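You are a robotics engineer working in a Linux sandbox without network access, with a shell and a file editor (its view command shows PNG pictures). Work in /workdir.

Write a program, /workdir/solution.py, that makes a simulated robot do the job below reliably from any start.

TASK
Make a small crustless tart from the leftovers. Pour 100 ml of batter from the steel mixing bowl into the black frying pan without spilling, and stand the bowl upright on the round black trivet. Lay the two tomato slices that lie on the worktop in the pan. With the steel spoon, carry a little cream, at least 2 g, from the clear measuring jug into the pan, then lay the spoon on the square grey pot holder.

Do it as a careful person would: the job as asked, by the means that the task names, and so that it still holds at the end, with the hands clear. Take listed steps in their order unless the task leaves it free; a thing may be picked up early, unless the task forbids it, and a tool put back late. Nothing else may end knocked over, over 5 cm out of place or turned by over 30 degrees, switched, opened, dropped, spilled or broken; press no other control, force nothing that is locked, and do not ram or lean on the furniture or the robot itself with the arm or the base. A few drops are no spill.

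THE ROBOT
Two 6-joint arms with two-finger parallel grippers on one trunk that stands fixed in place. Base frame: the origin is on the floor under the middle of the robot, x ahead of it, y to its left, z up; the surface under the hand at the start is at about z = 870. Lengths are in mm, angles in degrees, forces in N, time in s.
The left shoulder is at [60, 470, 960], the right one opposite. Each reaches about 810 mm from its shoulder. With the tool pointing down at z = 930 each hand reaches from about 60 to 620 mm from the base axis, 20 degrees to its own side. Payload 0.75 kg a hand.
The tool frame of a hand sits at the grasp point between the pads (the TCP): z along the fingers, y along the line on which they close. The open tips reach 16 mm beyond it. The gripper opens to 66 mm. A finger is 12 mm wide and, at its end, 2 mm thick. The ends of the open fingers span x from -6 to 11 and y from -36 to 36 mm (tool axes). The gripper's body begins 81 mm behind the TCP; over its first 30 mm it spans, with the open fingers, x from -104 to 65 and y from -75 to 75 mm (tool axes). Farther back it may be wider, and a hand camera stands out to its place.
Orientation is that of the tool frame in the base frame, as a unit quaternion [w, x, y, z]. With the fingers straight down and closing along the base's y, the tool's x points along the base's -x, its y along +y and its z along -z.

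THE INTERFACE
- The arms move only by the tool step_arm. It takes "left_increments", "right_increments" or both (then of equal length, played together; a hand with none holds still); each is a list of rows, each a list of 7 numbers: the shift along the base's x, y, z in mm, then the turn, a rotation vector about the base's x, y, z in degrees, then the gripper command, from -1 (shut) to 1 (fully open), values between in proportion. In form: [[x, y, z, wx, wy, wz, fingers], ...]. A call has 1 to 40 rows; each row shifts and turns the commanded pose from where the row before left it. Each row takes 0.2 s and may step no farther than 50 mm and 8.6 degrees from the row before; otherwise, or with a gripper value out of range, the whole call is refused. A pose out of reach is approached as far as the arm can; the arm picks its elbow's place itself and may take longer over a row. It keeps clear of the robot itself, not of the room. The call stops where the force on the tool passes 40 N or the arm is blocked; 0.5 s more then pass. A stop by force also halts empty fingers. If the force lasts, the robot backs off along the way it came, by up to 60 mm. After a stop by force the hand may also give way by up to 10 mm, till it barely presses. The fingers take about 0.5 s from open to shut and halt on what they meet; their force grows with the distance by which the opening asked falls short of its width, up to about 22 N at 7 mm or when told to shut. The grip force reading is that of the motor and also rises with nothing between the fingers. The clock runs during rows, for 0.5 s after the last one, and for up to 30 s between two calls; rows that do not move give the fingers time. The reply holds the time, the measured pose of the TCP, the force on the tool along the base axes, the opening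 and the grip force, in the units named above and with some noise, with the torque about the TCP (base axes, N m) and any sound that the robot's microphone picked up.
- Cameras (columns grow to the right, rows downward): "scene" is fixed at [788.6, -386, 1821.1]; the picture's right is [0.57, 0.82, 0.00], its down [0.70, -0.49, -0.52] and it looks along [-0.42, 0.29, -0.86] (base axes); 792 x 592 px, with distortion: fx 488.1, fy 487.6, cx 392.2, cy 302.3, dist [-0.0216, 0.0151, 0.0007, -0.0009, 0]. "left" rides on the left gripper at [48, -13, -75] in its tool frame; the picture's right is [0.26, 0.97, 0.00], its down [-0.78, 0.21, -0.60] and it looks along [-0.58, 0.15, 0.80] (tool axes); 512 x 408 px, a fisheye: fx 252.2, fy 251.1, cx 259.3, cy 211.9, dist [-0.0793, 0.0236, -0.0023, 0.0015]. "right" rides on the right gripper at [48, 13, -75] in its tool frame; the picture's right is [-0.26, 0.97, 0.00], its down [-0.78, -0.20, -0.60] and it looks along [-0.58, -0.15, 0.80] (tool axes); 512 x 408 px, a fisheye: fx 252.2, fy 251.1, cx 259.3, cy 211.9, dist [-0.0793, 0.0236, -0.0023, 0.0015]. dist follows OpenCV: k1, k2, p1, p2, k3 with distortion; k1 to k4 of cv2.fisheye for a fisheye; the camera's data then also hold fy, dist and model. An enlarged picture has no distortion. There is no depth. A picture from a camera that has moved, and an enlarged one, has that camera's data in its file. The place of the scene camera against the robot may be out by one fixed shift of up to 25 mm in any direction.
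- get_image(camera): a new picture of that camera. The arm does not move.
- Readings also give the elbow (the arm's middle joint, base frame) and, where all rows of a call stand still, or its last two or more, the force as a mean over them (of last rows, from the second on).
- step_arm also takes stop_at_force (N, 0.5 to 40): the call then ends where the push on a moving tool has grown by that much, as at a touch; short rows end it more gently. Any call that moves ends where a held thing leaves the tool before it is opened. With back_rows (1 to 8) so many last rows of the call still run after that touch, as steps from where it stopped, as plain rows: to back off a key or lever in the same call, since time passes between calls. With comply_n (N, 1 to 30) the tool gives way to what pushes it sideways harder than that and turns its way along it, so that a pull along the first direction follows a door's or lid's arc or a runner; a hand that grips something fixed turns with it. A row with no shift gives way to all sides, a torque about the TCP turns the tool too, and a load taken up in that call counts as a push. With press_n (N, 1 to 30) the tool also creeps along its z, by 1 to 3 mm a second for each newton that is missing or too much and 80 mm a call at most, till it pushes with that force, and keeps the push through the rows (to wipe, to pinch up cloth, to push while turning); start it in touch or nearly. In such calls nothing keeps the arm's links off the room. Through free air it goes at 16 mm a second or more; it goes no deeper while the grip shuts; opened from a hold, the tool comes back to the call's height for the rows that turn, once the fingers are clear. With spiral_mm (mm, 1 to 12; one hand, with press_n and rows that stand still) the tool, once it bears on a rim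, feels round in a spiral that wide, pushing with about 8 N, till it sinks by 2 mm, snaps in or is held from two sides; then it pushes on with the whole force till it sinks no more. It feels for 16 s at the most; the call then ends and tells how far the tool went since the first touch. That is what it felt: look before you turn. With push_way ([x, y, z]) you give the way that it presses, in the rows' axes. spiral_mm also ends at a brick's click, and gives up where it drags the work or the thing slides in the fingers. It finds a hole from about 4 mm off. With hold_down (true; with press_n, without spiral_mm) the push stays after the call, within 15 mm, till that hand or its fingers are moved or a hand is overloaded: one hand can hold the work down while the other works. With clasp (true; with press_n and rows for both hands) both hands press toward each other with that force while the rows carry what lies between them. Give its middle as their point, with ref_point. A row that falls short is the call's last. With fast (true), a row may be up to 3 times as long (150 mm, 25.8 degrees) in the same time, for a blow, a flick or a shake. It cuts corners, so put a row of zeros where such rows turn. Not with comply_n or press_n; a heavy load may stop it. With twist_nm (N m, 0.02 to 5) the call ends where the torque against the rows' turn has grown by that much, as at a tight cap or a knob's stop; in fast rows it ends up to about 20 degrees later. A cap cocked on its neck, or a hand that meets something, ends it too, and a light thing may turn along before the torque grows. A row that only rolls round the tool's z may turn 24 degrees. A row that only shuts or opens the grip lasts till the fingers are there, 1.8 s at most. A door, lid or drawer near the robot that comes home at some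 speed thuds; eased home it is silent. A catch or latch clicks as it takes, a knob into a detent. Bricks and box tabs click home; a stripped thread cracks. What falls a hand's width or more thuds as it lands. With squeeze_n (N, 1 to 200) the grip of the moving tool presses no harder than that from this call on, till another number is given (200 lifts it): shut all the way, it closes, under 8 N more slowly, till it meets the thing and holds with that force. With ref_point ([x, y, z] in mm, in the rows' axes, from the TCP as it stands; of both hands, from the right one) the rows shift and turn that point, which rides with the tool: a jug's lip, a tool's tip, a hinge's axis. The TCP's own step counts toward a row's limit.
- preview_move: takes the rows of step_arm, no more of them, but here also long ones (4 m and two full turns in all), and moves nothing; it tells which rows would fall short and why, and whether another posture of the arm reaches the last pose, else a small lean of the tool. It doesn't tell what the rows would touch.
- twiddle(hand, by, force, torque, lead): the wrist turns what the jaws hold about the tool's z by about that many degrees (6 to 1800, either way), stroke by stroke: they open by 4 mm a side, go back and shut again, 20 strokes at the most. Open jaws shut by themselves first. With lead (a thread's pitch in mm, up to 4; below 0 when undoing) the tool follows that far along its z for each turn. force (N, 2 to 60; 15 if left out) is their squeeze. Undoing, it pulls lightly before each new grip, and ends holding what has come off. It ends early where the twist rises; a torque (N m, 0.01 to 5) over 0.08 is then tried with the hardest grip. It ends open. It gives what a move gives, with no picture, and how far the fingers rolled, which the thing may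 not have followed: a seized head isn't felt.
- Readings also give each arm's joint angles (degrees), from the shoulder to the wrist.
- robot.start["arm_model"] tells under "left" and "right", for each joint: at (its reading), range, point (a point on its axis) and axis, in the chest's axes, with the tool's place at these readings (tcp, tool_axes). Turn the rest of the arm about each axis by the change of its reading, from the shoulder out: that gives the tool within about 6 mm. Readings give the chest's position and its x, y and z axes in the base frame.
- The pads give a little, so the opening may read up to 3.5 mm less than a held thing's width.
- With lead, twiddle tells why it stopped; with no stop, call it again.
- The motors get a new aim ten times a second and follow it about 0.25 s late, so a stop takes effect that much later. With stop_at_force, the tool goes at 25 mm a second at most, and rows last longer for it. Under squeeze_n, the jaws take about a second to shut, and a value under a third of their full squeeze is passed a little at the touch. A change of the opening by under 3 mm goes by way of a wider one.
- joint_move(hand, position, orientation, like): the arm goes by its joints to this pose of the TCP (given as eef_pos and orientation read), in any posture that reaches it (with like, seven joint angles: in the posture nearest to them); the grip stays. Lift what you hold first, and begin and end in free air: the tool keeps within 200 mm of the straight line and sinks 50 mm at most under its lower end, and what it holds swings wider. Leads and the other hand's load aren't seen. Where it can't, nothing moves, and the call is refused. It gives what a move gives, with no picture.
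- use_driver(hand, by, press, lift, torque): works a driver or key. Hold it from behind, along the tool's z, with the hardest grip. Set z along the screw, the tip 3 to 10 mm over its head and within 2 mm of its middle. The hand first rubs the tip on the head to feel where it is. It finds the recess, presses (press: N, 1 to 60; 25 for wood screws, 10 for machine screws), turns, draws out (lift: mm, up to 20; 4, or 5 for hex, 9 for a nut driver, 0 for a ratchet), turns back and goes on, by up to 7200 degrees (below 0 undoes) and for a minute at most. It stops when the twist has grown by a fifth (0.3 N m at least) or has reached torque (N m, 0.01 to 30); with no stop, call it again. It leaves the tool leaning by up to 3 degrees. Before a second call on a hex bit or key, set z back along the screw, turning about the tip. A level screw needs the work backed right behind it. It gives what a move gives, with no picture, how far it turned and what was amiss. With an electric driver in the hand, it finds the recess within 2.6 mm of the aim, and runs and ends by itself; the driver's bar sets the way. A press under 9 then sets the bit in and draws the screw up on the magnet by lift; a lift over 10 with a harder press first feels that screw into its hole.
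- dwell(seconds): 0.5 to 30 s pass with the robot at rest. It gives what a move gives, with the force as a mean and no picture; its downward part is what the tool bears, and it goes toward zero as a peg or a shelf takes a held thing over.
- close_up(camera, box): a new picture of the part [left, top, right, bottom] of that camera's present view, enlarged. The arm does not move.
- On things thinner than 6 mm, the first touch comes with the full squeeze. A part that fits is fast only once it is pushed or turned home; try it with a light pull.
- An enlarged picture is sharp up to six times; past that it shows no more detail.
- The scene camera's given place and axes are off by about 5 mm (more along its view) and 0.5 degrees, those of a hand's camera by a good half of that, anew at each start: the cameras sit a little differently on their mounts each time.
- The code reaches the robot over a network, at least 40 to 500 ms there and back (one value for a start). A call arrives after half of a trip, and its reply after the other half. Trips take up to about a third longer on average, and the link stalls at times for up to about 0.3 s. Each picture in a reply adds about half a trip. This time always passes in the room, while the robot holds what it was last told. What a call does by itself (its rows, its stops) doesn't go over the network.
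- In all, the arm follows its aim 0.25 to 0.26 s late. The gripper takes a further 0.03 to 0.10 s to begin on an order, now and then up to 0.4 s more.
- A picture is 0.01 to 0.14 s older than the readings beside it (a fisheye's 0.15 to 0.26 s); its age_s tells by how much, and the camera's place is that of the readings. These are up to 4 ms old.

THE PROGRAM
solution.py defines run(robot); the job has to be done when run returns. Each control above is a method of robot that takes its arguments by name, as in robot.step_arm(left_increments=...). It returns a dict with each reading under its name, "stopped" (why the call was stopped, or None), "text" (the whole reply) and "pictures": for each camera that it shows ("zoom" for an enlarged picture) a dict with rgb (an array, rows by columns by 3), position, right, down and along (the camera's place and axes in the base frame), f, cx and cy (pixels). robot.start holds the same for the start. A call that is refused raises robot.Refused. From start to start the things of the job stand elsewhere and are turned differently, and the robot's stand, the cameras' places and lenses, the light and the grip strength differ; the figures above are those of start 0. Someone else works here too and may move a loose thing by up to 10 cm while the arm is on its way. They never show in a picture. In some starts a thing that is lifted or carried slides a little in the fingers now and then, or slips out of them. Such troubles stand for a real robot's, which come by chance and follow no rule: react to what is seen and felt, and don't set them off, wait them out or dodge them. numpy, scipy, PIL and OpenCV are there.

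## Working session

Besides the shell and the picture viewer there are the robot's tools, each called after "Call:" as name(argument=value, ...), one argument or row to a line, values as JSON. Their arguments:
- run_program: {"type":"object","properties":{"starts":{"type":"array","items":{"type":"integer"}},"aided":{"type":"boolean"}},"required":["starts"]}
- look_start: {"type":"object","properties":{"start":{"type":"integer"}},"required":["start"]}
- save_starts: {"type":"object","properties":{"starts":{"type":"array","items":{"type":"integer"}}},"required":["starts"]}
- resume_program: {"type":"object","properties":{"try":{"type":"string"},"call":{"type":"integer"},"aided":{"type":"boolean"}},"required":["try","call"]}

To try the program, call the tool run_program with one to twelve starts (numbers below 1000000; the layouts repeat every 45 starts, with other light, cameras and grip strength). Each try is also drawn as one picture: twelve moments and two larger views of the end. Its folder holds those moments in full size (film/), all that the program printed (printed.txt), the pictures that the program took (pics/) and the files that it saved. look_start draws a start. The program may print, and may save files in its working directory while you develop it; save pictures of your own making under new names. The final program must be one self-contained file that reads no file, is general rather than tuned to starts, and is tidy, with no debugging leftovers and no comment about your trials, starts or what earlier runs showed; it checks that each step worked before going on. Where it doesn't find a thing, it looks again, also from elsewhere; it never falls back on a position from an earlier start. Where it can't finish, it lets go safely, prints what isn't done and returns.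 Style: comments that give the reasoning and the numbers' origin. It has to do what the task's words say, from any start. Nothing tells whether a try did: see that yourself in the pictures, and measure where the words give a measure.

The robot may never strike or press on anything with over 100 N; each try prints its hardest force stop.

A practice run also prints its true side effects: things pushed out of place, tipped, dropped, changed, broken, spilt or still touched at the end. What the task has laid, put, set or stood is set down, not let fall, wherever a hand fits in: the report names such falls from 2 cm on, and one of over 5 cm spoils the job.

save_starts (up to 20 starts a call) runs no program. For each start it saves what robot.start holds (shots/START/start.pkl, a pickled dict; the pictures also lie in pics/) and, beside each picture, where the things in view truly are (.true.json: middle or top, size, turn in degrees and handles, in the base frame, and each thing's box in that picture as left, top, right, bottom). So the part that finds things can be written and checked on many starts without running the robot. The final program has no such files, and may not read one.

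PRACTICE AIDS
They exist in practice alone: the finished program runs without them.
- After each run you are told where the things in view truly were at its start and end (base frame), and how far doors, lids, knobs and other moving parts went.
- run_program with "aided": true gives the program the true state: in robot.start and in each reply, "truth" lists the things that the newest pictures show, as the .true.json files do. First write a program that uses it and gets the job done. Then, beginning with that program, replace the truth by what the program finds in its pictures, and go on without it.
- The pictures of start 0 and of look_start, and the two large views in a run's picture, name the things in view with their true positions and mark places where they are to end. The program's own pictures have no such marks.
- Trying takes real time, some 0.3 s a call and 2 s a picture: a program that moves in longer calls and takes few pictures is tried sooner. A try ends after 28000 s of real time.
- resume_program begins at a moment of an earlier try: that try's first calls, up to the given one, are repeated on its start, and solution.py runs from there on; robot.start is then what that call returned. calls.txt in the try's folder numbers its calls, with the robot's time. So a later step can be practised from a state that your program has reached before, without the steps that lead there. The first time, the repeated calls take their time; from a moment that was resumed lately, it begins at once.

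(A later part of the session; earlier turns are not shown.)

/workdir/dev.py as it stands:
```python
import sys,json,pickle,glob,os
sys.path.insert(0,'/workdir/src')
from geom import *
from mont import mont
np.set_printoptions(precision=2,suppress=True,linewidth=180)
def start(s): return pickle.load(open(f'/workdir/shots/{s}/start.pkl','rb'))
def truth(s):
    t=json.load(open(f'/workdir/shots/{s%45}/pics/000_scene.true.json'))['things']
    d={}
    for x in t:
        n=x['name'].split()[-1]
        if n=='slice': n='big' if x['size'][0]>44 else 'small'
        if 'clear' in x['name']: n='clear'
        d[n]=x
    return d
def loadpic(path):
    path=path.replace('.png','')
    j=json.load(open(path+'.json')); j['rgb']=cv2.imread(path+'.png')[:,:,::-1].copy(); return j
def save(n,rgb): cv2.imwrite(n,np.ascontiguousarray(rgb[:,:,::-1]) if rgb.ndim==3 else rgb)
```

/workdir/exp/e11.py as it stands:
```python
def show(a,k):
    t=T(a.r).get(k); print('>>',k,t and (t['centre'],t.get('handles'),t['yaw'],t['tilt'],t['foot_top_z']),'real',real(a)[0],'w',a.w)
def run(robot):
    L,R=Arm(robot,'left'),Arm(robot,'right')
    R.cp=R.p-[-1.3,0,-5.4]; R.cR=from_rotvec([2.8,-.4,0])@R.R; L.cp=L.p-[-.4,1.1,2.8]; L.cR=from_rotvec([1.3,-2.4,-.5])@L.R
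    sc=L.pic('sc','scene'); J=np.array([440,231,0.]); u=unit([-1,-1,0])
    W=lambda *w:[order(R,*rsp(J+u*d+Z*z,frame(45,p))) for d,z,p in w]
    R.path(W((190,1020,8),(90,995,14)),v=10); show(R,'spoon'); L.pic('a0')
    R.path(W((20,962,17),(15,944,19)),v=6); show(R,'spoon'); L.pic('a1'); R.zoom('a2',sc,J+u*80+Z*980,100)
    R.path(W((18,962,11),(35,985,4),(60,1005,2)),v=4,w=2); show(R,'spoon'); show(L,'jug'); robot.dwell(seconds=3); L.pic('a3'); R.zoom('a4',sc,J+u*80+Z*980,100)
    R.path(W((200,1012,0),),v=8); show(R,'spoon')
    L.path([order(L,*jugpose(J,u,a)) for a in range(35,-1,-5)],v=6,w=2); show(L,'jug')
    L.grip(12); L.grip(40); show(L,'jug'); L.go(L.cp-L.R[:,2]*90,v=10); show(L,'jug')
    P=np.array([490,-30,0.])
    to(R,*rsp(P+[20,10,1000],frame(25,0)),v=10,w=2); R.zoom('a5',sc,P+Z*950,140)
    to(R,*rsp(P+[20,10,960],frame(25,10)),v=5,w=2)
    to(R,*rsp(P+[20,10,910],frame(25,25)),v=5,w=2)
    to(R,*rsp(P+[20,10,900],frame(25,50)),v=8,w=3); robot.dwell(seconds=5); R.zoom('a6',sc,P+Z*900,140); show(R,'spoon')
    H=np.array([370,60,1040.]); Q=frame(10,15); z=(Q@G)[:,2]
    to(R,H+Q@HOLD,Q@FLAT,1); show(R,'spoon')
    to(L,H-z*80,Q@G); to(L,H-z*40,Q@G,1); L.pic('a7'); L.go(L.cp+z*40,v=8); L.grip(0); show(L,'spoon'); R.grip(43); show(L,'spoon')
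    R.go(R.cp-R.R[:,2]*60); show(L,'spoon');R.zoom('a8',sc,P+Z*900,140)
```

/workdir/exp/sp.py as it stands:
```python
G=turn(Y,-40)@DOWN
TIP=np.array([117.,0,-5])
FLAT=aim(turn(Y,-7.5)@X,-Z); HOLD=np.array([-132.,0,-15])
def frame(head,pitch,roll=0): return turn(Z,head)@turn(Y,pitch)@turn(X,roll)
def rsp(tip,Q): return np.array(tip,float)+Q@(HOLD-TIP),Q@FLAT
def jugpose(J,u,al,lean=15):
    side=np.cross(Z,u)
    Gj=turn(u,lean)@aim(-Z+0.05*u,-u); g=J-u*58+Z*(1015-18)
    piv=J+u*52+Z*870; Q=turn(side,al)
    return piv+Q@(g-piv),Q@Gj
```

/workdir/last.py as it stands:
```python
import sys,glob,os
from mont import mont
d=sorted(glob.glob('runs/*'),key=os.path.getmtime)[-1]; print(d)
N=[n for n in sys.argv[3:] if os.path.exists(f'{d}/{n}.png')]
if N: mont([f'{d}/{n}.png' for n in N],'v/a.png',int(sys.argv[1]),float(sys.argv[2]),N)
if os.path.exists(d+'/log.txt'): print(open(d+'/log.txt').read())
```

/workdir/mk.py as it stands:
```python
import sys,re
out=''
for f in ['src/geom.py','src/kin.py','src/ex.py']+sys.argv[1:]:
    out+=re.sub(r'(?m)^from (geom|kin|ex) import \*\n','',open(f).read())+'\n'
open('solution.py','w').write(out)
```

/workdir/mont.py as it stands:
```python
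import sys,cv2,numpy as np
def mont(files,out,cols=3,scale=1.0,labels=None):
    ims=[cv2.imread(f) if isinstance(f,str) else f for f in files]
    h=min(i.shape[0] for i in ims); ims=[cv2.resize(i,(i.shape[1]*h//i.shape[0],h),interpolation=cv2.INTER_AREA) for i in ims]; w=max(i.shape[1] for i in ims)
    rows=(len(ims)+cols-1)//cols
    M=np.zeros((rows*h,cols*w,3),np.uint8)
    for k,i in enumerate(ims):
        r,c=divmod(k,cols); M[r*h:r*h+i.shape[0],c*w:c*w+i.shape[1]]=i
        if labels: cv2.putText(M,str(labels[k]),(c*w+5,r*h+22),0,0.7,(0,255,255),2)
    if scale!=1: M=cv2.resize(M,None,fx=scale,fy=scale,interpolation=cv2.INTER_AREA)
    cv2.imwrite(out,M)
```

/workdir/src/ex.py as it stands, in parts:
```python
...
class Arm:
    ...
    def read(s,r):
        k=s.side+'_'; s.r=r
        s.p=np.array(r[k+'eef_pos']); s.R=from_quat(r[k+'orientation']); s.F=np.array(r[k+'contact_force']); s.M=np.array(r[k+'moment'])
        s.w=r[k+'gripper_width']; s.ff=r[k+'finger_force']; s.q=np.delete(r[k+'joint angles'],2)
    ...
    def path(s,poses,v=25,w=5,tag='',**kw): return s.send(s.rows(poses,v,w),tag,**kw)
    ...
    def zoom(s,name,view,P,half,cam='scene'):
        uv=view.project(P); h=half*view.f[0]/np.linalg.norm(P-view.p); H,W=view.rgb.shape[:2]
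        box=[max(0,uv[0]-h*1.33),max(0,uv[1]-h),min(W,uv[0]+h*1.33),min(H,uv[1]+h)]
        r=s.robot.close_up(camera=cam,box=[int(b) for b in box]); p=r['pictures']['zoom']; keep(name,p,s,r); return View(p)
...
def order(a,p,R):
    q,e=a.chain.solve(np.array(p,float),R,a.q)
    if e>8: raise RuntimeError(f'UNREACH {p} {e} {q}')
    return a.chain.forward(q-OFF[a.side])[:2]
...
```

View /workdir/v/a.png

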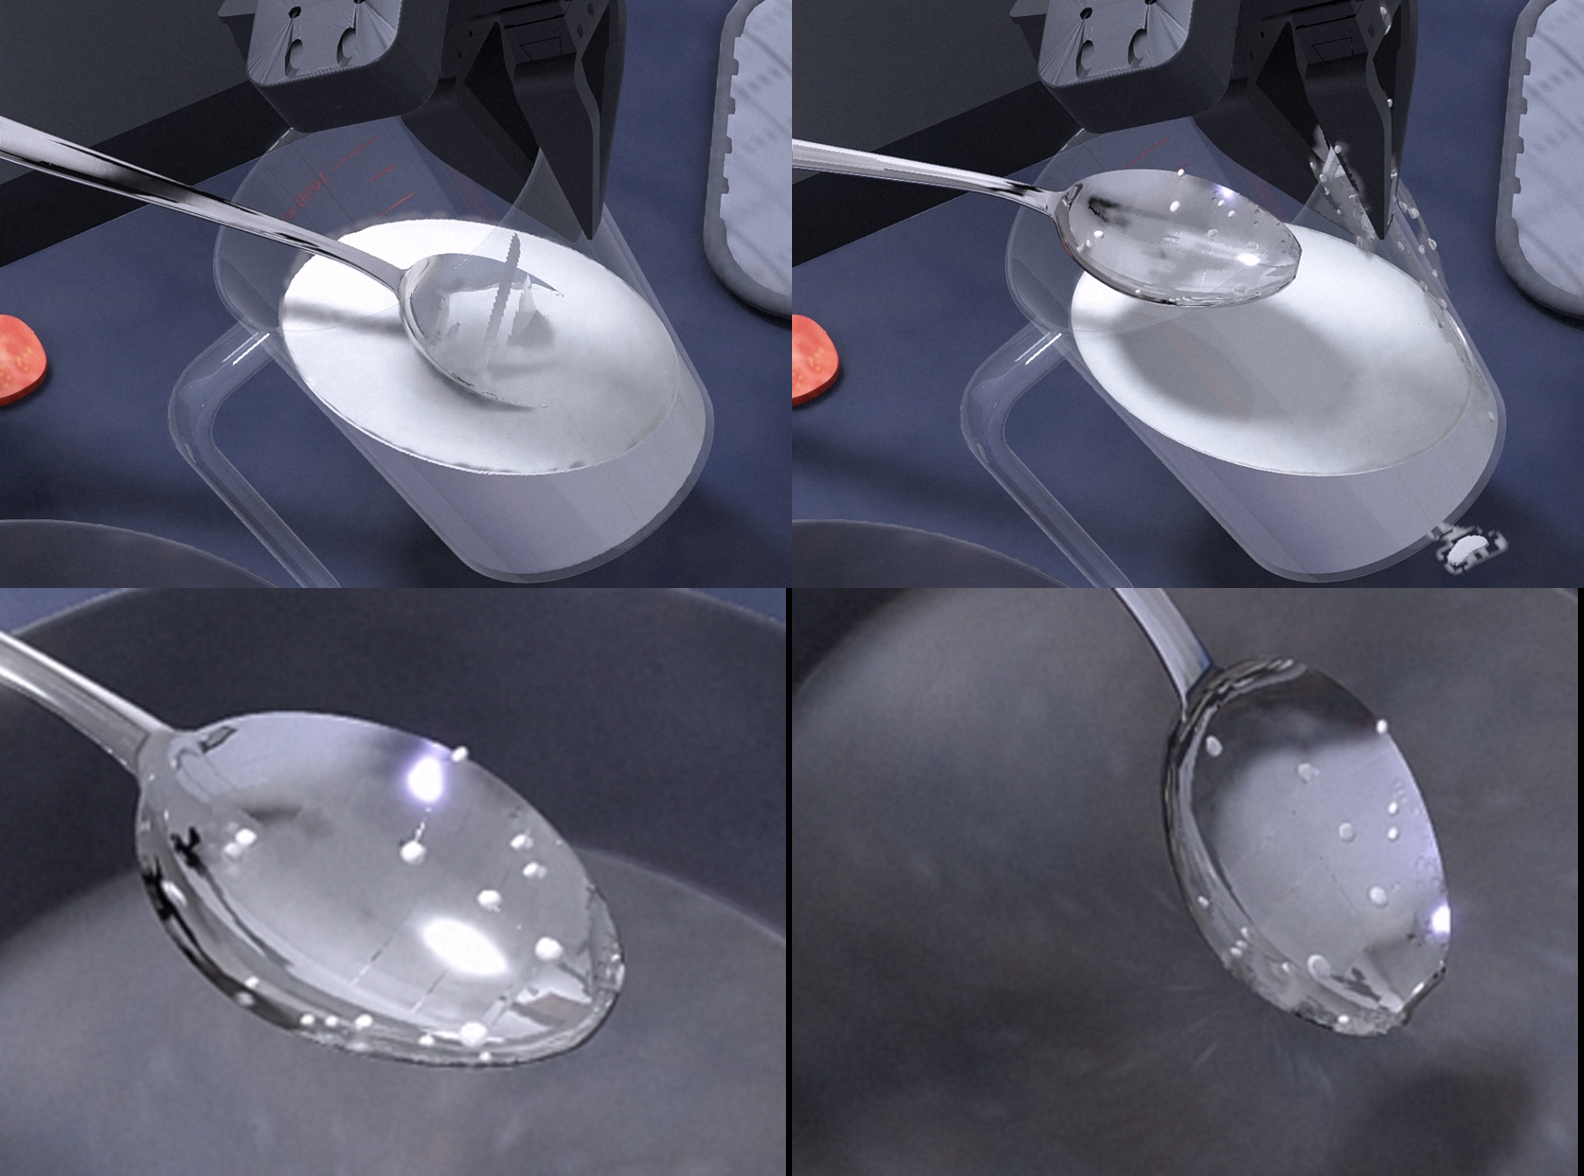

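View /workdir/runs/018_start30/film.png

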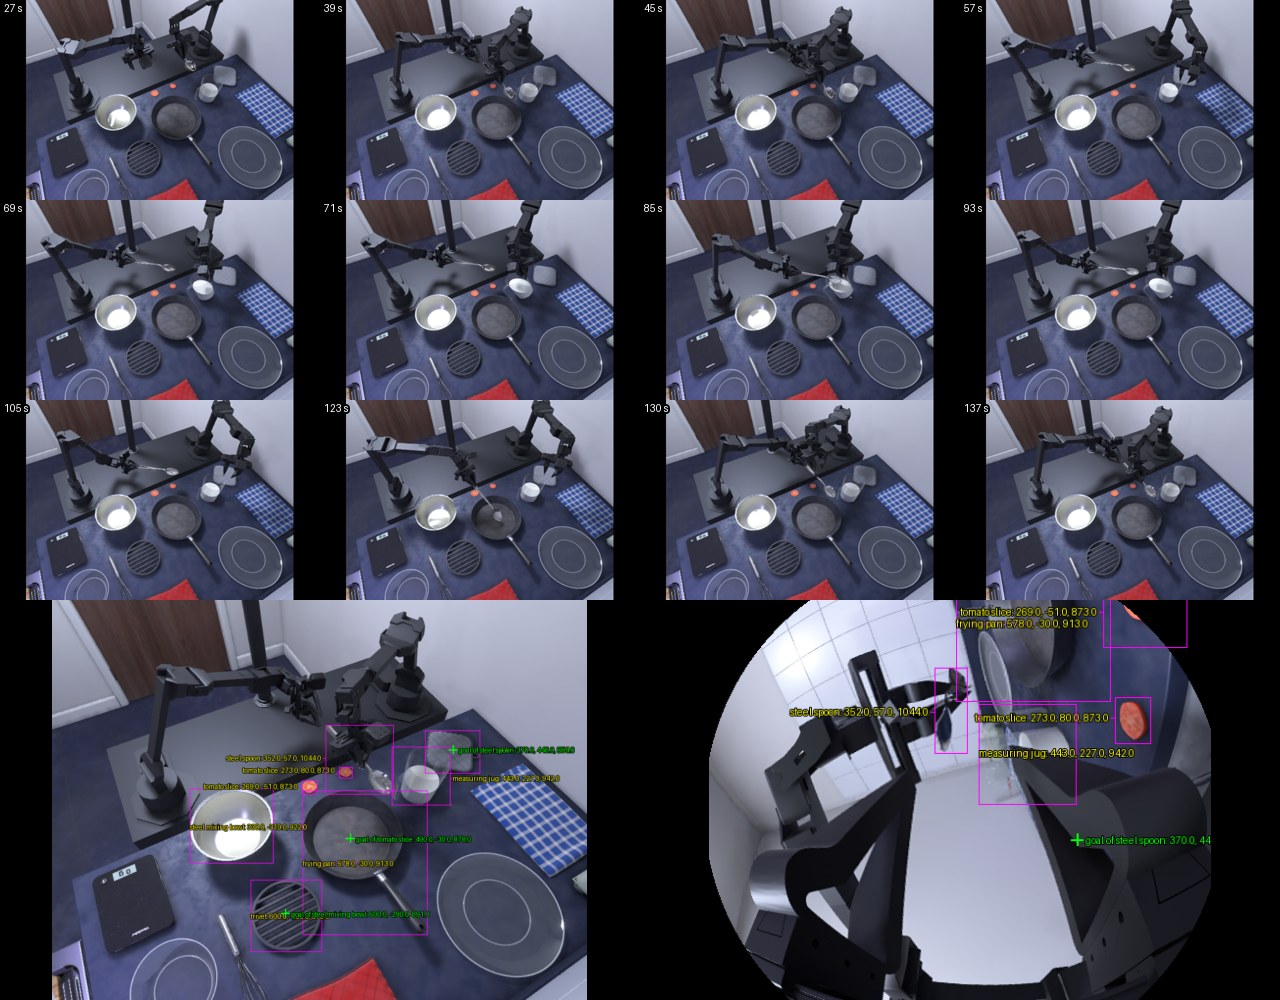

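```bash
cd /workdir && python - <<'EOF'
s=open('exp/e11.py').read()
s=s[:s.index("    R.path(W((20,962,17)")]
open('exp/head.py','w').write(s)
s+='''    for k,w in enumerate(((20,962,16),(20,956,16),(20,951,16),(20,956,14),(20,962,11),(22,968,8),(28,976,6),(40,990,3),(20,925,27),(20,945,18),(20,962,11),(40,990,3))):
        R.path(W(w),v=4,w=2); show(R,'spoon'); R.zoom(f'b{k}',sc,J+u*60+Z*965,55)
'''
open('exp/e12.py','w').write(s)
EOF
python mk.py exp/sp.py exp/e12.py
```

```text
(no output)
```

Call:
resume_program(
  try="017_start30",
  call=51,
  aided=true,
)

```text
start 30: the program ran to its end; ended at 102 s after 27 calls; force stops 0; side effects: cream jug tipped; cream jug was pushed out of place; spoon is still touched; cream jug is still touched; picture: runs/019_start30/film.png
truly, at the start (base frame, mm): steel mixing bowl middle [338.0, -319.0, 922.0], turned 76.0 degrees; frying pan middle [578.0, -30.0, 913.0], turned 0.0 degrees; trivet middle [600.0, -290.0, 879.0], turned -90.0 degrees; tomato slice middle [269.0, -51.0, 873.0], turned -28.0 degrees; tomato slice middle [273.0, 80.0, 873.0], turned 45.0 degrees; steel spoon middle [344.0, 146.0, 881.0], turned -1.0 degrees; measuring jug middle [440.0, 216.0, 942.0], turned -90.0 degrees; pot holder middle [370.0, 448.0, 876.0], turned -41.0 degrees
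truly, at the end (base frame, mm): steel mixing bowl middle [338.0, -319.0, 922.0], turned 76.0 degrees; frying pan middle [578.0, -30.0, 913.0], turned 0.0 degrees; trivet middle [600.0, -290.0, 879.0], turned -90.0 degrees; tomato slice middle [269.0, -51.0, 873.0], turned -28.0 degrees; tomato slice middle [273.0, 80.0, 873.0], turned 45.0 degrees; steel spoon middle [317.0, 110.0, 999.0], turned 44.0 degrees; measuring jug middle [398.0, 177.0, 956.0], turned -82.0 degrees; pot holder middle [370.0, 448.0, 876.0], turned -41.0 degrees
```

```bash
cd /workdir && python last.py 4 0.6 b{0..11} | grep '>>\|RES\|\[('| cut -c1-130
```

```text
>> spoon ([281.0, 76.0, 1026.0], [[255.0, 50.0, 1033.0]], 45.0, 12, [987.0, 1064.0]) real [ 200.8 -9.1 1043.1] w 1.8
>> spoon ([330.0, 129.0, 995.0], [[304.0, 103.0, 1004.0]], 45.0, 14, [952.0, 1038.0]) real [ 249.8 44.1 1017.6] w 1.8
>> spoon ([329.0, 130.0, 991.0], [[304.0, 104.0, 999.0]], 45.0, 14, [947.0, 1034.0]) real [ 249.6 45.3 1013.5] w 1.8
>> spoon ([330.0, 131.0, 987.0], [[305.0, 105.0, 996.0]], 45.0, 14, [945.0, 1030.0]) real [ 250.1 46.2 1009.8] w 1.8
>> spoon ([332.0, 129.0, 989.0], [[306.0, 103.0, 996.0]], 44.0, 12, [950.0, 1028.0]) real [ 250.9 45.4 1007.5] w 1.8
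>> spoon ([330.0, 128.0, 987.0], [[304.0, 102.0, 993.0]], 45.0, 9, [955.0, 1020.0]) real [ 249.1 43.1 1000.2] w 1.9
>> spoon ([329.0, 126.0, 987.0], [[302.0, 99.0, 990.0]], 45.0, 6, [962.0, 1012.0]) real [246.8 40.8 993.2] w 1.9
>> spoon ([324.0, 119.0, 990.0], [[298.0, 93.0, 992.0]], 44.0, 4, [970.0, 1010.0]) real [242.1 35.2 991.7] w 1.9
>> spoon ([315.0, 111.0, 998.0], [[289.0, 85.0, 998.0]], 44.0, 1, [984.0, 1011.0]) real [233.5 26.6 993.4] w 1.9
>> spoon ([341.0, 137.0, 973.0], [[315.0, 113.0, 986.0]], 44.0, 22, [913.0, 1033.0]) real [ 261.7 57.3 1011.9] w 1.9
>> spoon ([333.0, 132.0, 987.0], [[307.0, 106.0, 997.0]], 44.0, 16, [940.0, 1035.0]) real [ 252.9 48.6 1014. ] w 1.8
>> spoon ([332.0, 127.0, 988.0], [[305.0, 101.0, 993.0]], 44.0, 9, [956.0, 1020.0]) real [ 249.4 43.3 1000.8] w 1.9
>> spoon ([317.0, 110.0, 999.0], [[290.0, 84.0, 1000.0]], 44.0, 1, [986.0, 1013.0]) real [234.1 26.5 994.9] w 1.9
```

View /workdir/v/a.png

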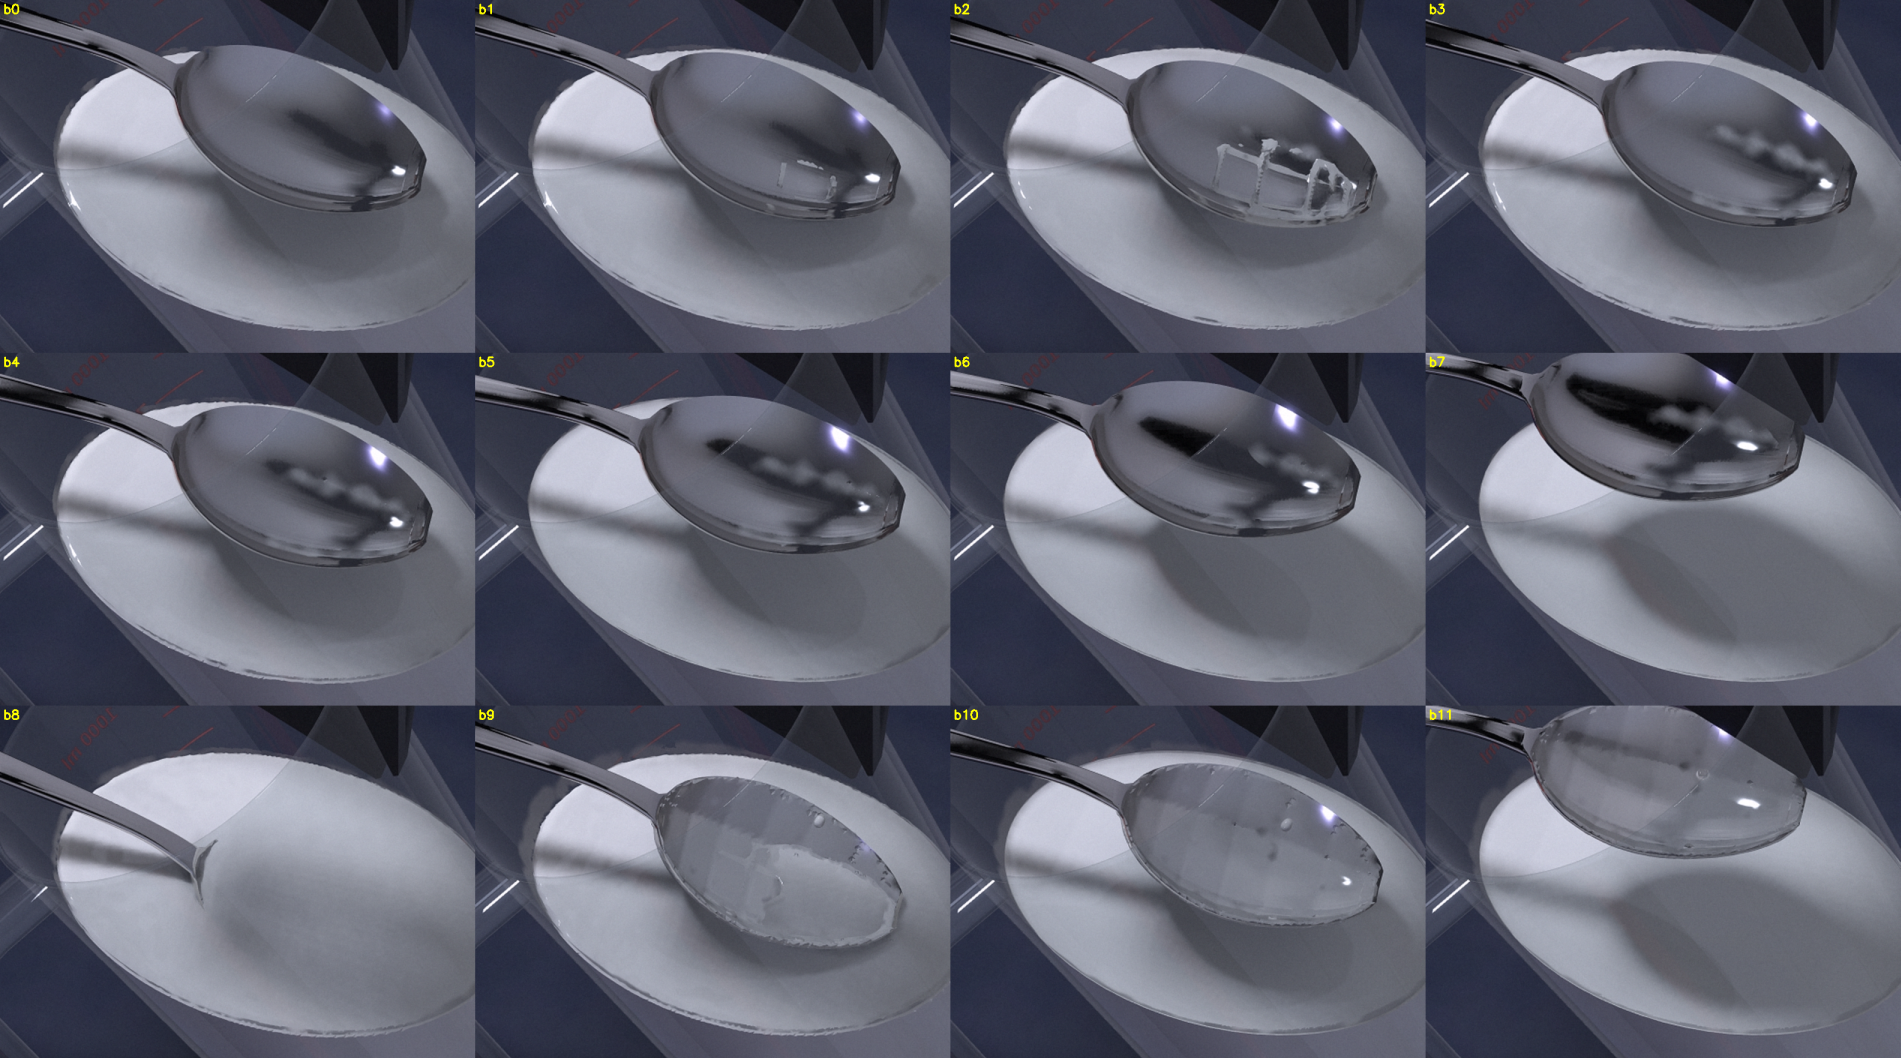

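```bash
cd /workdir && cp exp/head.py exp/e12.py && cat >> exp/e12.py <<'EOF'
    for k,n in enumerate((6,4,3,2)):
        R.path(W((20,962,17),(18,930,23)),v=6,w=2); show(R,'spoon'); R.zoom(f'b{3*k}',sc,J+u*60+Z*975,65)
        R.path(W((35,988,7)),v=50,w=16.5/n); show(R,'spoon'); R.zoom(f'b{3*k+1}',sc,J+u*60+Z*975,65)
        R.path(W((55,1000,2)),v=4,w=2); robot.dwell(seconds=5); R.zoom(f'b{3*k+2}',sc,J+u*60+Z*975,65)
EOF
python mk.py exp/sp.py exp/e12.py
```

```text
(no output)
```

Call:
resume_program(
  try="017_start30",
  call=51,
  aided=true,
)

```text
start 30: the program ran to its end; ended at 132 s after 31 calls; force stops 0; side effects: cream jug tipped; cream jug was pushed out of place; spoon is still touched; cream jug is still touched; picture: runs/020_start30/film.png
truly, at the start (base frame, mm): steel mixing bowl middle [338.0, -319.0, 922.0], turned 76.0 degrees; frying pan middle [578.0, -30.0, 913.0], turned 0.0 degrees; trivet middle [600.0, -290.0, 879.0], turned -90.0 degrees; tomato slice middle [269.0, -51.0, 873.0], turned -28.0 degrees; tomato slice middle [273.0, 80.0, 873.0], turned 45.0 degrees; steel spoon middle [344.0, 146.0, 881.0], turned -1.0 degrees; measuring jug middle [440.0, 216.0, 942.0], turned -90.0 degrees; pot holder middle [370.0, 448.0, 876.0], turned -41.0 degrees
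truly, at the end (base frame, mm): steel mixing bowl middle [338.0, -319.0, 922.0], turned 76.0 degrees; frying pan middle [578.0, -30.0, 913.0], turned 0.0 degrees; trivet middle [600.0, -290.0, 879.0], turned -90.0 degrees; tomato slice middle [269.0, -51.0, 873.0], turned -28.0 degrees; tomato slice middle [273.0, 80.0, 873.0], turned 45.0 degrees; steel spoon middle [307.0, 98.0, 1003.0], turned 43.0 degrees; measuring jug middle [399.0, 177.0, 956.0], turned -82.0 degrees; pot holder middle [370.0, 448.0, 876.0], turned -41.0 degrees
```

```bash
cd /workdir && python last.py 4 0.6 b0 b3 b6 b9 b1 b4 b7 b10 b2 b5 b8 b11 | grep '>>\|RES\|\[('| cut -c1-130
```

```text
>> spoon ([281.0, 76.0, 1026.0], [[255.0, 50.0, 1033.0]], 45.0, 12, [987.0, 1064.0]) real [ 200.4 -8.9 1043. ] w 1.8
>> spoon ([336.0, 134.0, 979.0], [[311.0, 109.0, 992.0]], 45.0, 20, [923.0, 1036.0]) real [ 258.5 51.1 1014.4] w 1.8
>> spoon ([320.0, 116.0, 1005.0], [[293.0, 90.0, 1008.0]], 45.0, 5, [981.0, 1028.0]) real [ 238.2 31. 1008.8] w 1.8
>> spoon ([339.0, 135.0, 973.0], [[313.0, 110.0, 984.0]], 44.0, 18, [922.0, 1025.0]) real [ 259.5 53. 1004.6] w 1.9
>> spoon ([321.0, 115.0, 1003.0], [[294.0, 89.0, 1006.0]], 44.0, 6, [980.0, 1027.0]) real [ 238.2 31. 1008.2] w 1.8
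>> spoon ([339.0, 134.0, 974.0], [[313.0, 109.0, 984.0]], 44.0, 17, [923.0, 1024.0]) real [ 258.5 52.6 1004.1] w 1.9
>> spoon ([322.0, 114.0, 1003.0], [[295.0, 88.0, 1006.0]], 44.0, 5, [980.0, 1027.0]) real [ 239.1 30.5 1008. ] w 1.9
>> spoon ([339.0, 135.0, 973.0], [[313.0, 110.0, 984.0]], 43.0, 18, [922.0, 1024.0]) real [ 258.2 53.8 1003.9] w 1.9
>> spoon ([322.0, 115.0, 1002.0], [[295.0, 89.0, 1005.0]], 43.0, 6, [978.0, 1027.0]) real [ 238.6 32.1 1007.6] w 1.9
```

View /workdir/v/a.png

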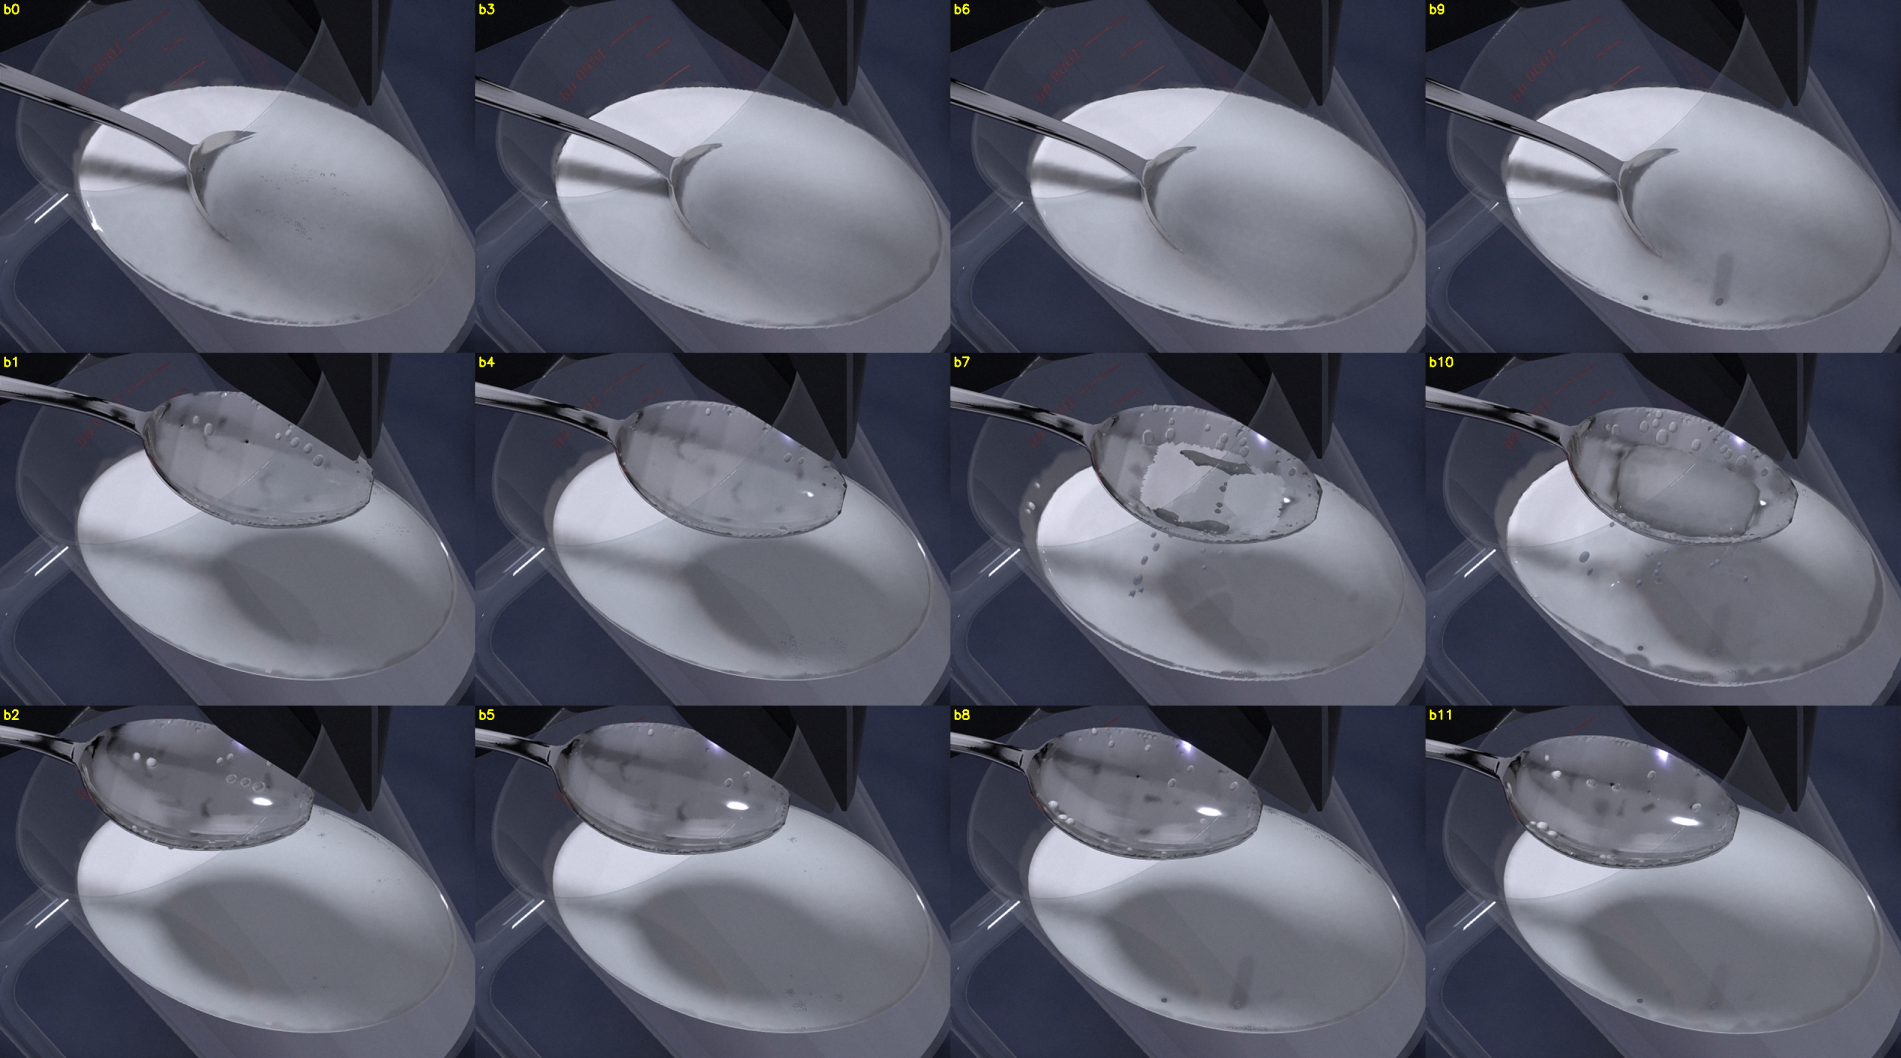

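```bash
cd /workdir && cp exp/head.py exp/e12.py && cat >> exp/e12.py <<'EOF'
    for k in range(4):
        R.path(W((90,995,14),(20,962,17),(18,930,23)),v=10,w=2)
        R.path(W((35,988,7)),v=50,w=16.5/3)
        R.path(W((55,1000,2)),v=4,w=2); robot.dwell(seconds=5)
        R.path(W((200,1012,0),(200,940,50),(200,900,55)),v=15,w=5); robot.dwell(seconds=3); R.zoom(f'b{k}',sc,J+u*200+Z*880,65)
        R.path(W((200,940,50),(200,1020,8)),v=20,w=7)
EOF
python mk.py exp/sp.py exp/e12.py
```

```text
(no output)
```

Call:
resume_program(
  try="017_start30",
  call=51,
  aided=true,
)

```text
start 30: the program ran to its end; ended at 180 s after 35 calls; force stops 0; side effects: cream jug tipped; cream jug was pushed out of place; spoon is still touched; cream jug is still touched; picture: runs/021_start30/film.png
truly, at the start (base frame, mm): steel mixing bowl middle [338.0, -319.0, 922.0], turned 76.0 degrees; frying pan middle [578.0, -30.0, 913.0], turned 0.0 degrees; trivet middle [600.0, -290.0, 879.0], turned -90.0 degrees; tomato slice middle [269.0, -51.0, 873.0], turned -28.0 degrees; tomato slice middle [273.0, 80.0, 873.0], turned 45.0 degrees; steel spoon middle [344.0, 146.0, 881.0], turned -1.0 degrees; measuring jug middle [440.0, 216.0, 942.0], turned -90.0 degrees; pot holder middle [370.0, 448.0, 876.0], turned -41.0 degrees
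truly, at the end (base frame, mm): steel mixing bowl middle [338.0, -319.0, 922.0], turned 76.0 degrees; frying pan middle [578.0, -30.0, 913.0], turned 0.0 degrees; trivet middle [600.0, -290.0, 879.0], turned -90.0 degrees; tomato slice middle [269.0, -51.0, 873.0], turned -28.0 degrees; tomato slice middle [273.0, 80.0, 873.0], turned 45.0 degrees; steel spoon middle [206.0, -7.0, 1039.0], turned 44.0 degrees; measuring jug middle [398.0, 176.0, 956.0], turned -82.0 degrees; pot holder middle [370.0, 448.0, 876.0], turned -41.0 degrees
```

```bash
cd /workdir && cp exp/head.py exp/e12.py && cat >> exp/e12.py <<'EOF'
    for k in range(4):
        R.path(W((90,995,14),(20,962,17),(18,930,23)),v=10,w=2)
        R.path(W((22,958,14.6),(35,988,6.2),(70,1004,3),(118,1010,1),(166,1012,0),(210,1012,0),(240,1012,0)),v=50,w=8.6); R.zoom(f'c{k}',sc,J+u*230+Z*940,110)
        robot.dwell(seconds=5); R.zoom(f'b{k}',sc,J+u*230+Z*940,110)
        R.path(W((200,1020,8)),v=20,w=7)
EOF
python mk.py exp/sp.py exp/e12.py
```

```text
(no output)
```

Call:
resume_program(
  try="017_start30",
  call=51,
  aided=true,
)

```text
start 30: the program ran to its end; ended at 136 s after 27 calls; force stops 0; side effects: cream jug tipped; cream jug was pushed out of place; spoon is still touched; cream jug is still touched; picture: runs/022_start30/film.png
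truly, at the start (base frame, mm): steel mixing bowl middle [338.0, -319.0, 922.0], turned 76.0 degrees; frying pan middle [578.0, -30.0, 913.0], turned 0.0 degrees; trivet middle [600.0, -290.0, 879.0], turned -90.0 degrees; tomato slice middle [269.0, -51.0, 873.0], turned -28.0 degrees; tomato slice middle [273.0, 80.0, 873.0], turned 45.0 degrees; steel spoon middle [344.0, 146.0, 881.0], turned -1.0 degrees; measuring jug middle [440.0, 216.0, 942.0], turned -90.0 degrees; pot holder middle [370.0, 448.0, 876.0], turned -41.0 degrees
truly, at the end (base frame, mm): steel mixing bowl middle [338.0, -319.0, 922.0], turned 76.0 degrees; frying pan middle [578.0, -30.0, 913.0], turned 0.0 degrees; trivet middle [600.0, -290.0, 879.0], turned -90.0 degrees; tomato slice middle [269.0, -51.0, 873.0], turned -28.0 degrees; tomato slice middle [273.0, 80.0, 873.0], turned 45.0 degrees; steel spoon middle [200.0, -2.0, 1028.0], turned 44.0 degrees; measuring jug middle [399.0, 176.0, 956.0], turned -82.0 degrees; pot holder middle [370.0, 448.0, 876.0], turned -41.0 degrees
```

```bash
cd /workdir && python -c "
from dev import *
mont([f'runs/021_start30/b{k}.png' for k in range(4)]+[f'runs/022_start30/{c}{k}.png' for c in 'cb' for k in range(4)],'v/a.png',4,0.6)"
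```

```text
(no output)
```

View /workdir/v/a.png

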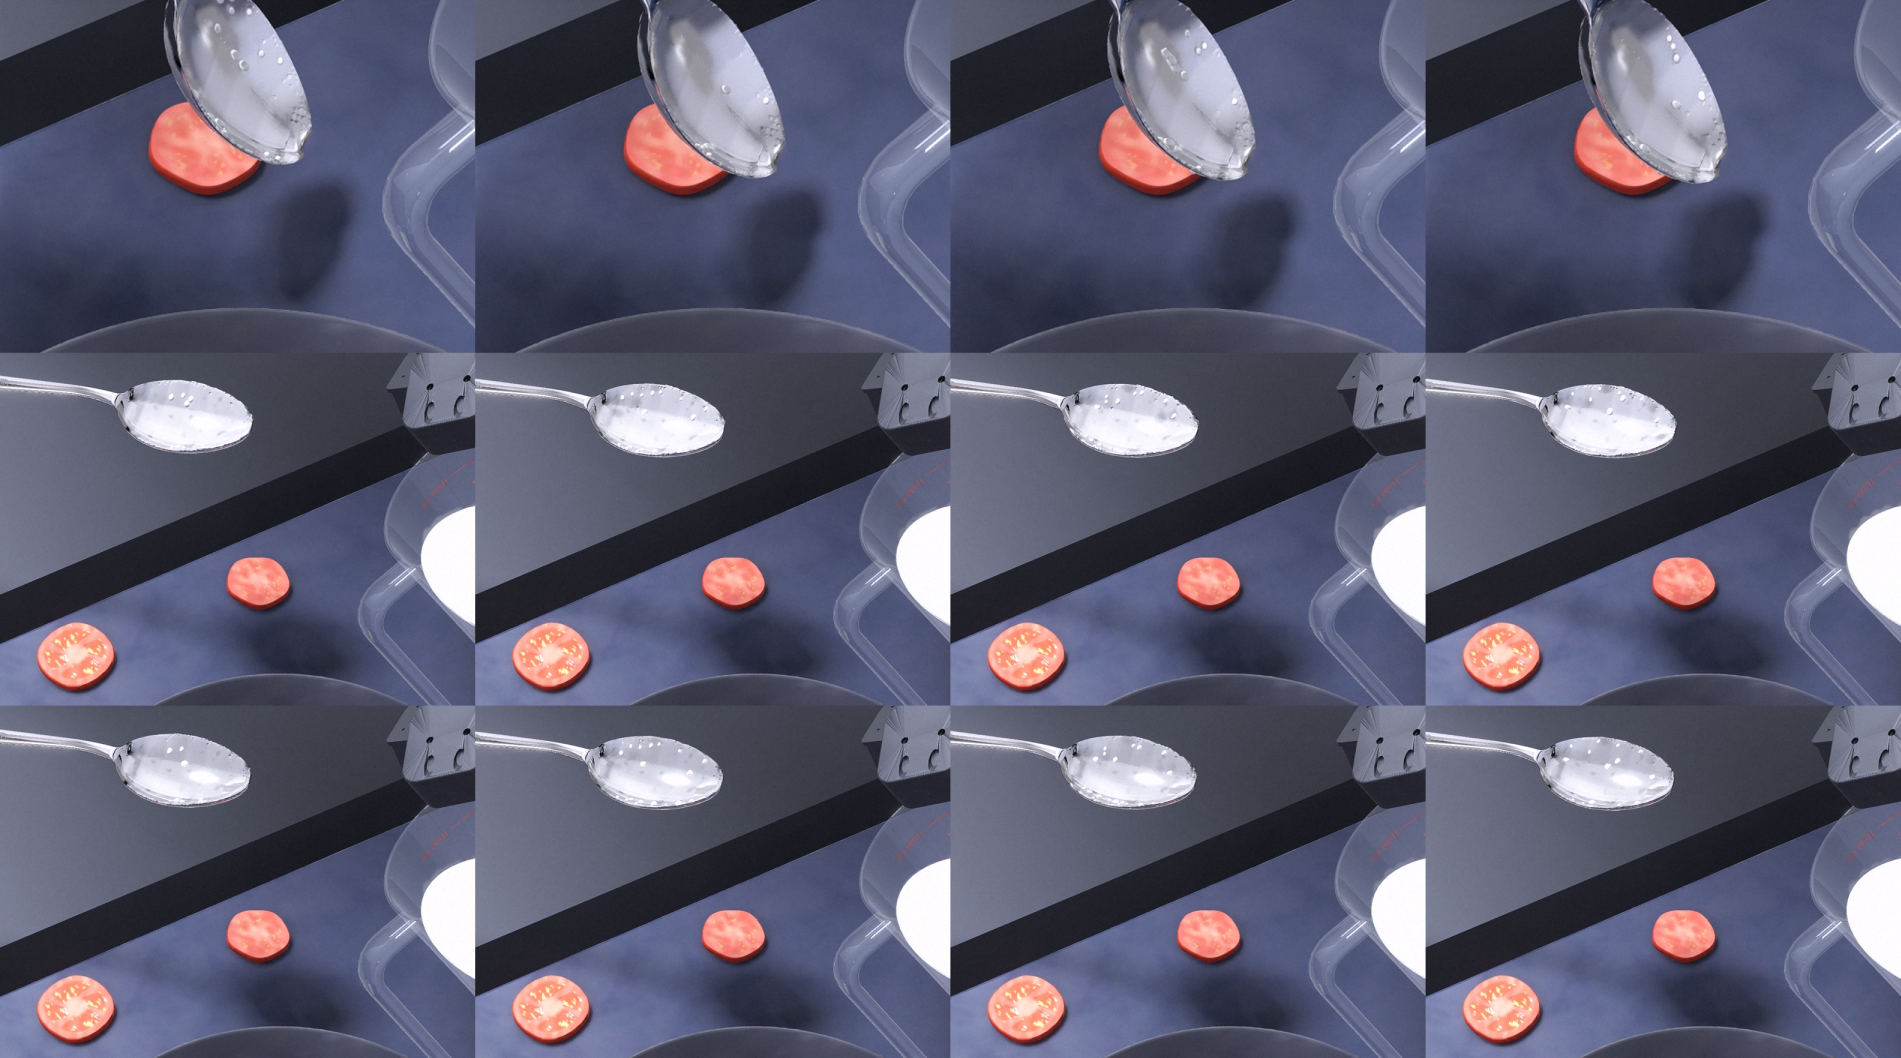

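```bash
cd /workdir
cp exp/head.py exp/e12.py && cat >> exp/e12.py <<'EOF'
    W=lambda *w:[order(R,*rsp(J+u*d+Z*z,frame(45,p,r))) for d,z,p,r in w]
    for k,(p,r) in enumerate(((7,0),(7,20),(7,-20),(7,35),(7,-35),(17,0),(24,0))):
        R.path(W((20,962,17,r),(18,930,23,r)),v=10,w=6)
        R.path(W((26,956,(23+p)/2,r),(42,982,p,r)),v=50,w=8.6); show(R,'spoon')
        for i in range(3): R.zoom(f'b{k}{i}',sc,J+u*78+Z*985,38)
        robot.dwell(seconds=2); R.zoom(f'b{k}3',sc,J+u*78+Z*985,38)
EOF
python mk.py exp/sp.py exp/e12.py
```

```text
(no output)
```

Call:
resume_program(
  try="017_start30",
  call=51,
  aided=true,
)

```text
start 30: the program ran to its end; ended at 130 s after 52 calls; force stops 0; side effects: cream jug tipped; cream jug was pushed out of place; spoon is still touched; cream jug is still touched; picture: runs/023_start30/film.png
truly, at the start (base frame, mm): steel mixing bowl middle [338.0, -319.0, 922.0], turned 76.0 degrees; frying pan middle [578.0, -30.0, 913.0], turned 0.0 degrees; trivet middle [600.0, -290.0, 879.0], turned -90.0 degrees; tomato slice middle [269.0, -51.0, 873.0], turned -28.0 degrees; tomato slice middle [273.0, 80.0, 873.0], turned 45.0 degrees; steel spoon middle [344.0, 146.0, 881.0], turned -1.0 degrees; measuring jug middle [440.0, 216.0, 942.0], turned -90.0 degrees; pot holder middle [370.0, 448.0, 876.0], turned -41.0 degrees
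truly, at the end (base frame, mm): steel mixing bowl middle [338.0, -319.0, 922.0], turned 76.0 degrees; frying pan middle [578.0, -30.0, 913.0], turned 0.0 degrees; trivet middle [600.0, -290.0, 879.0], turned -90.0 degrees; tomato slice middle [269.0, -51.0, 873.0], turned -28.0 degrees; tomato slice middle [273.0, 80.0, 873.0], turned 45.0 degrees; steel spoon middle [320.0, 121.0, 1012.0], turned 46.0 degrees; measuring jug middle [399.0, 177.0, 955.0], turned -82.0 degrees; pot holder middle [370.0, 448.0, 876.0], turned -41.0 degrees
```

```bash
cd /workdir && python last.py 7 0.38 b{0..6}0 b{0..6}1 b{0..6}2 b{0..6}3 | grep '>>\|RES\|\[('| cut -c1-130; tail -8 runs/023*/calls.txt
```

```text
>> spoon ([281.0, 76.0, 1026.0], [[255.0, 50.0, 1033.0]], 45.0, 12, [987.0, 1064.0]) real [ 200.7 -9.1 1042.9] w 1.8
>> spoon ([315.0, 111.0, 998.0], [[289.0, 84.0, 1001.0]], 45.0, 5, [974.0, 1022.0]) real [ 233.5 25.4 1002.6] w 1.9
>> spoon ([316.0, 110.0, 996.0], [[289.0, 84.0, 999.0]], 44.0, 22, [963.0, 1029.0]) real [ 231.2 28.5 1003. ] w 1.9
>> spoon ([316.0, 111.0, 1000.0], [[289.0, 85.0, 1003.0]], 44.0, 19, [969.0, 1031.0]) real [ 235.3 24.5 1003.6] w 1.9
>> spoon ([316.0, 108.0, 997.0], [[288.0, 82.0, 1000.0]], 44.0, 36, [959.0, 1035.0]) real [ 228.8 28.8 1005.6] w 1.8
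>> spoon ([317.0, 110.0, 1004.0], [[290.0, 84.0, 1005.0]], 43.0, 34, [971.0, 1036.0]) real [ 237. 22.5 1004.4] w 1.8
>> spoon ([317.0, 119.0, 1000.0], [[292.0, 93.0, 1010.0]], 46.0, 16, [952.0, 1048.0]) real [ 238.8 33.7 1027.1] w 1.9
>> spoon ([320.0, 121.0, 1010.0], [[296.0, 96.0, 1024.0]], 46.0, 23, [948.0, 1072.0]) real [ 245.2 38.5 1050.3] w 1.8
96 122.9 s close_up
97 125.1 s step_arm
98 126.2 s step_arm
99 126.4 s close_up
100 126.8 s close_up
101 127.1 s close_up
102 130.0 s dwell
103 130.2 s close_up
```

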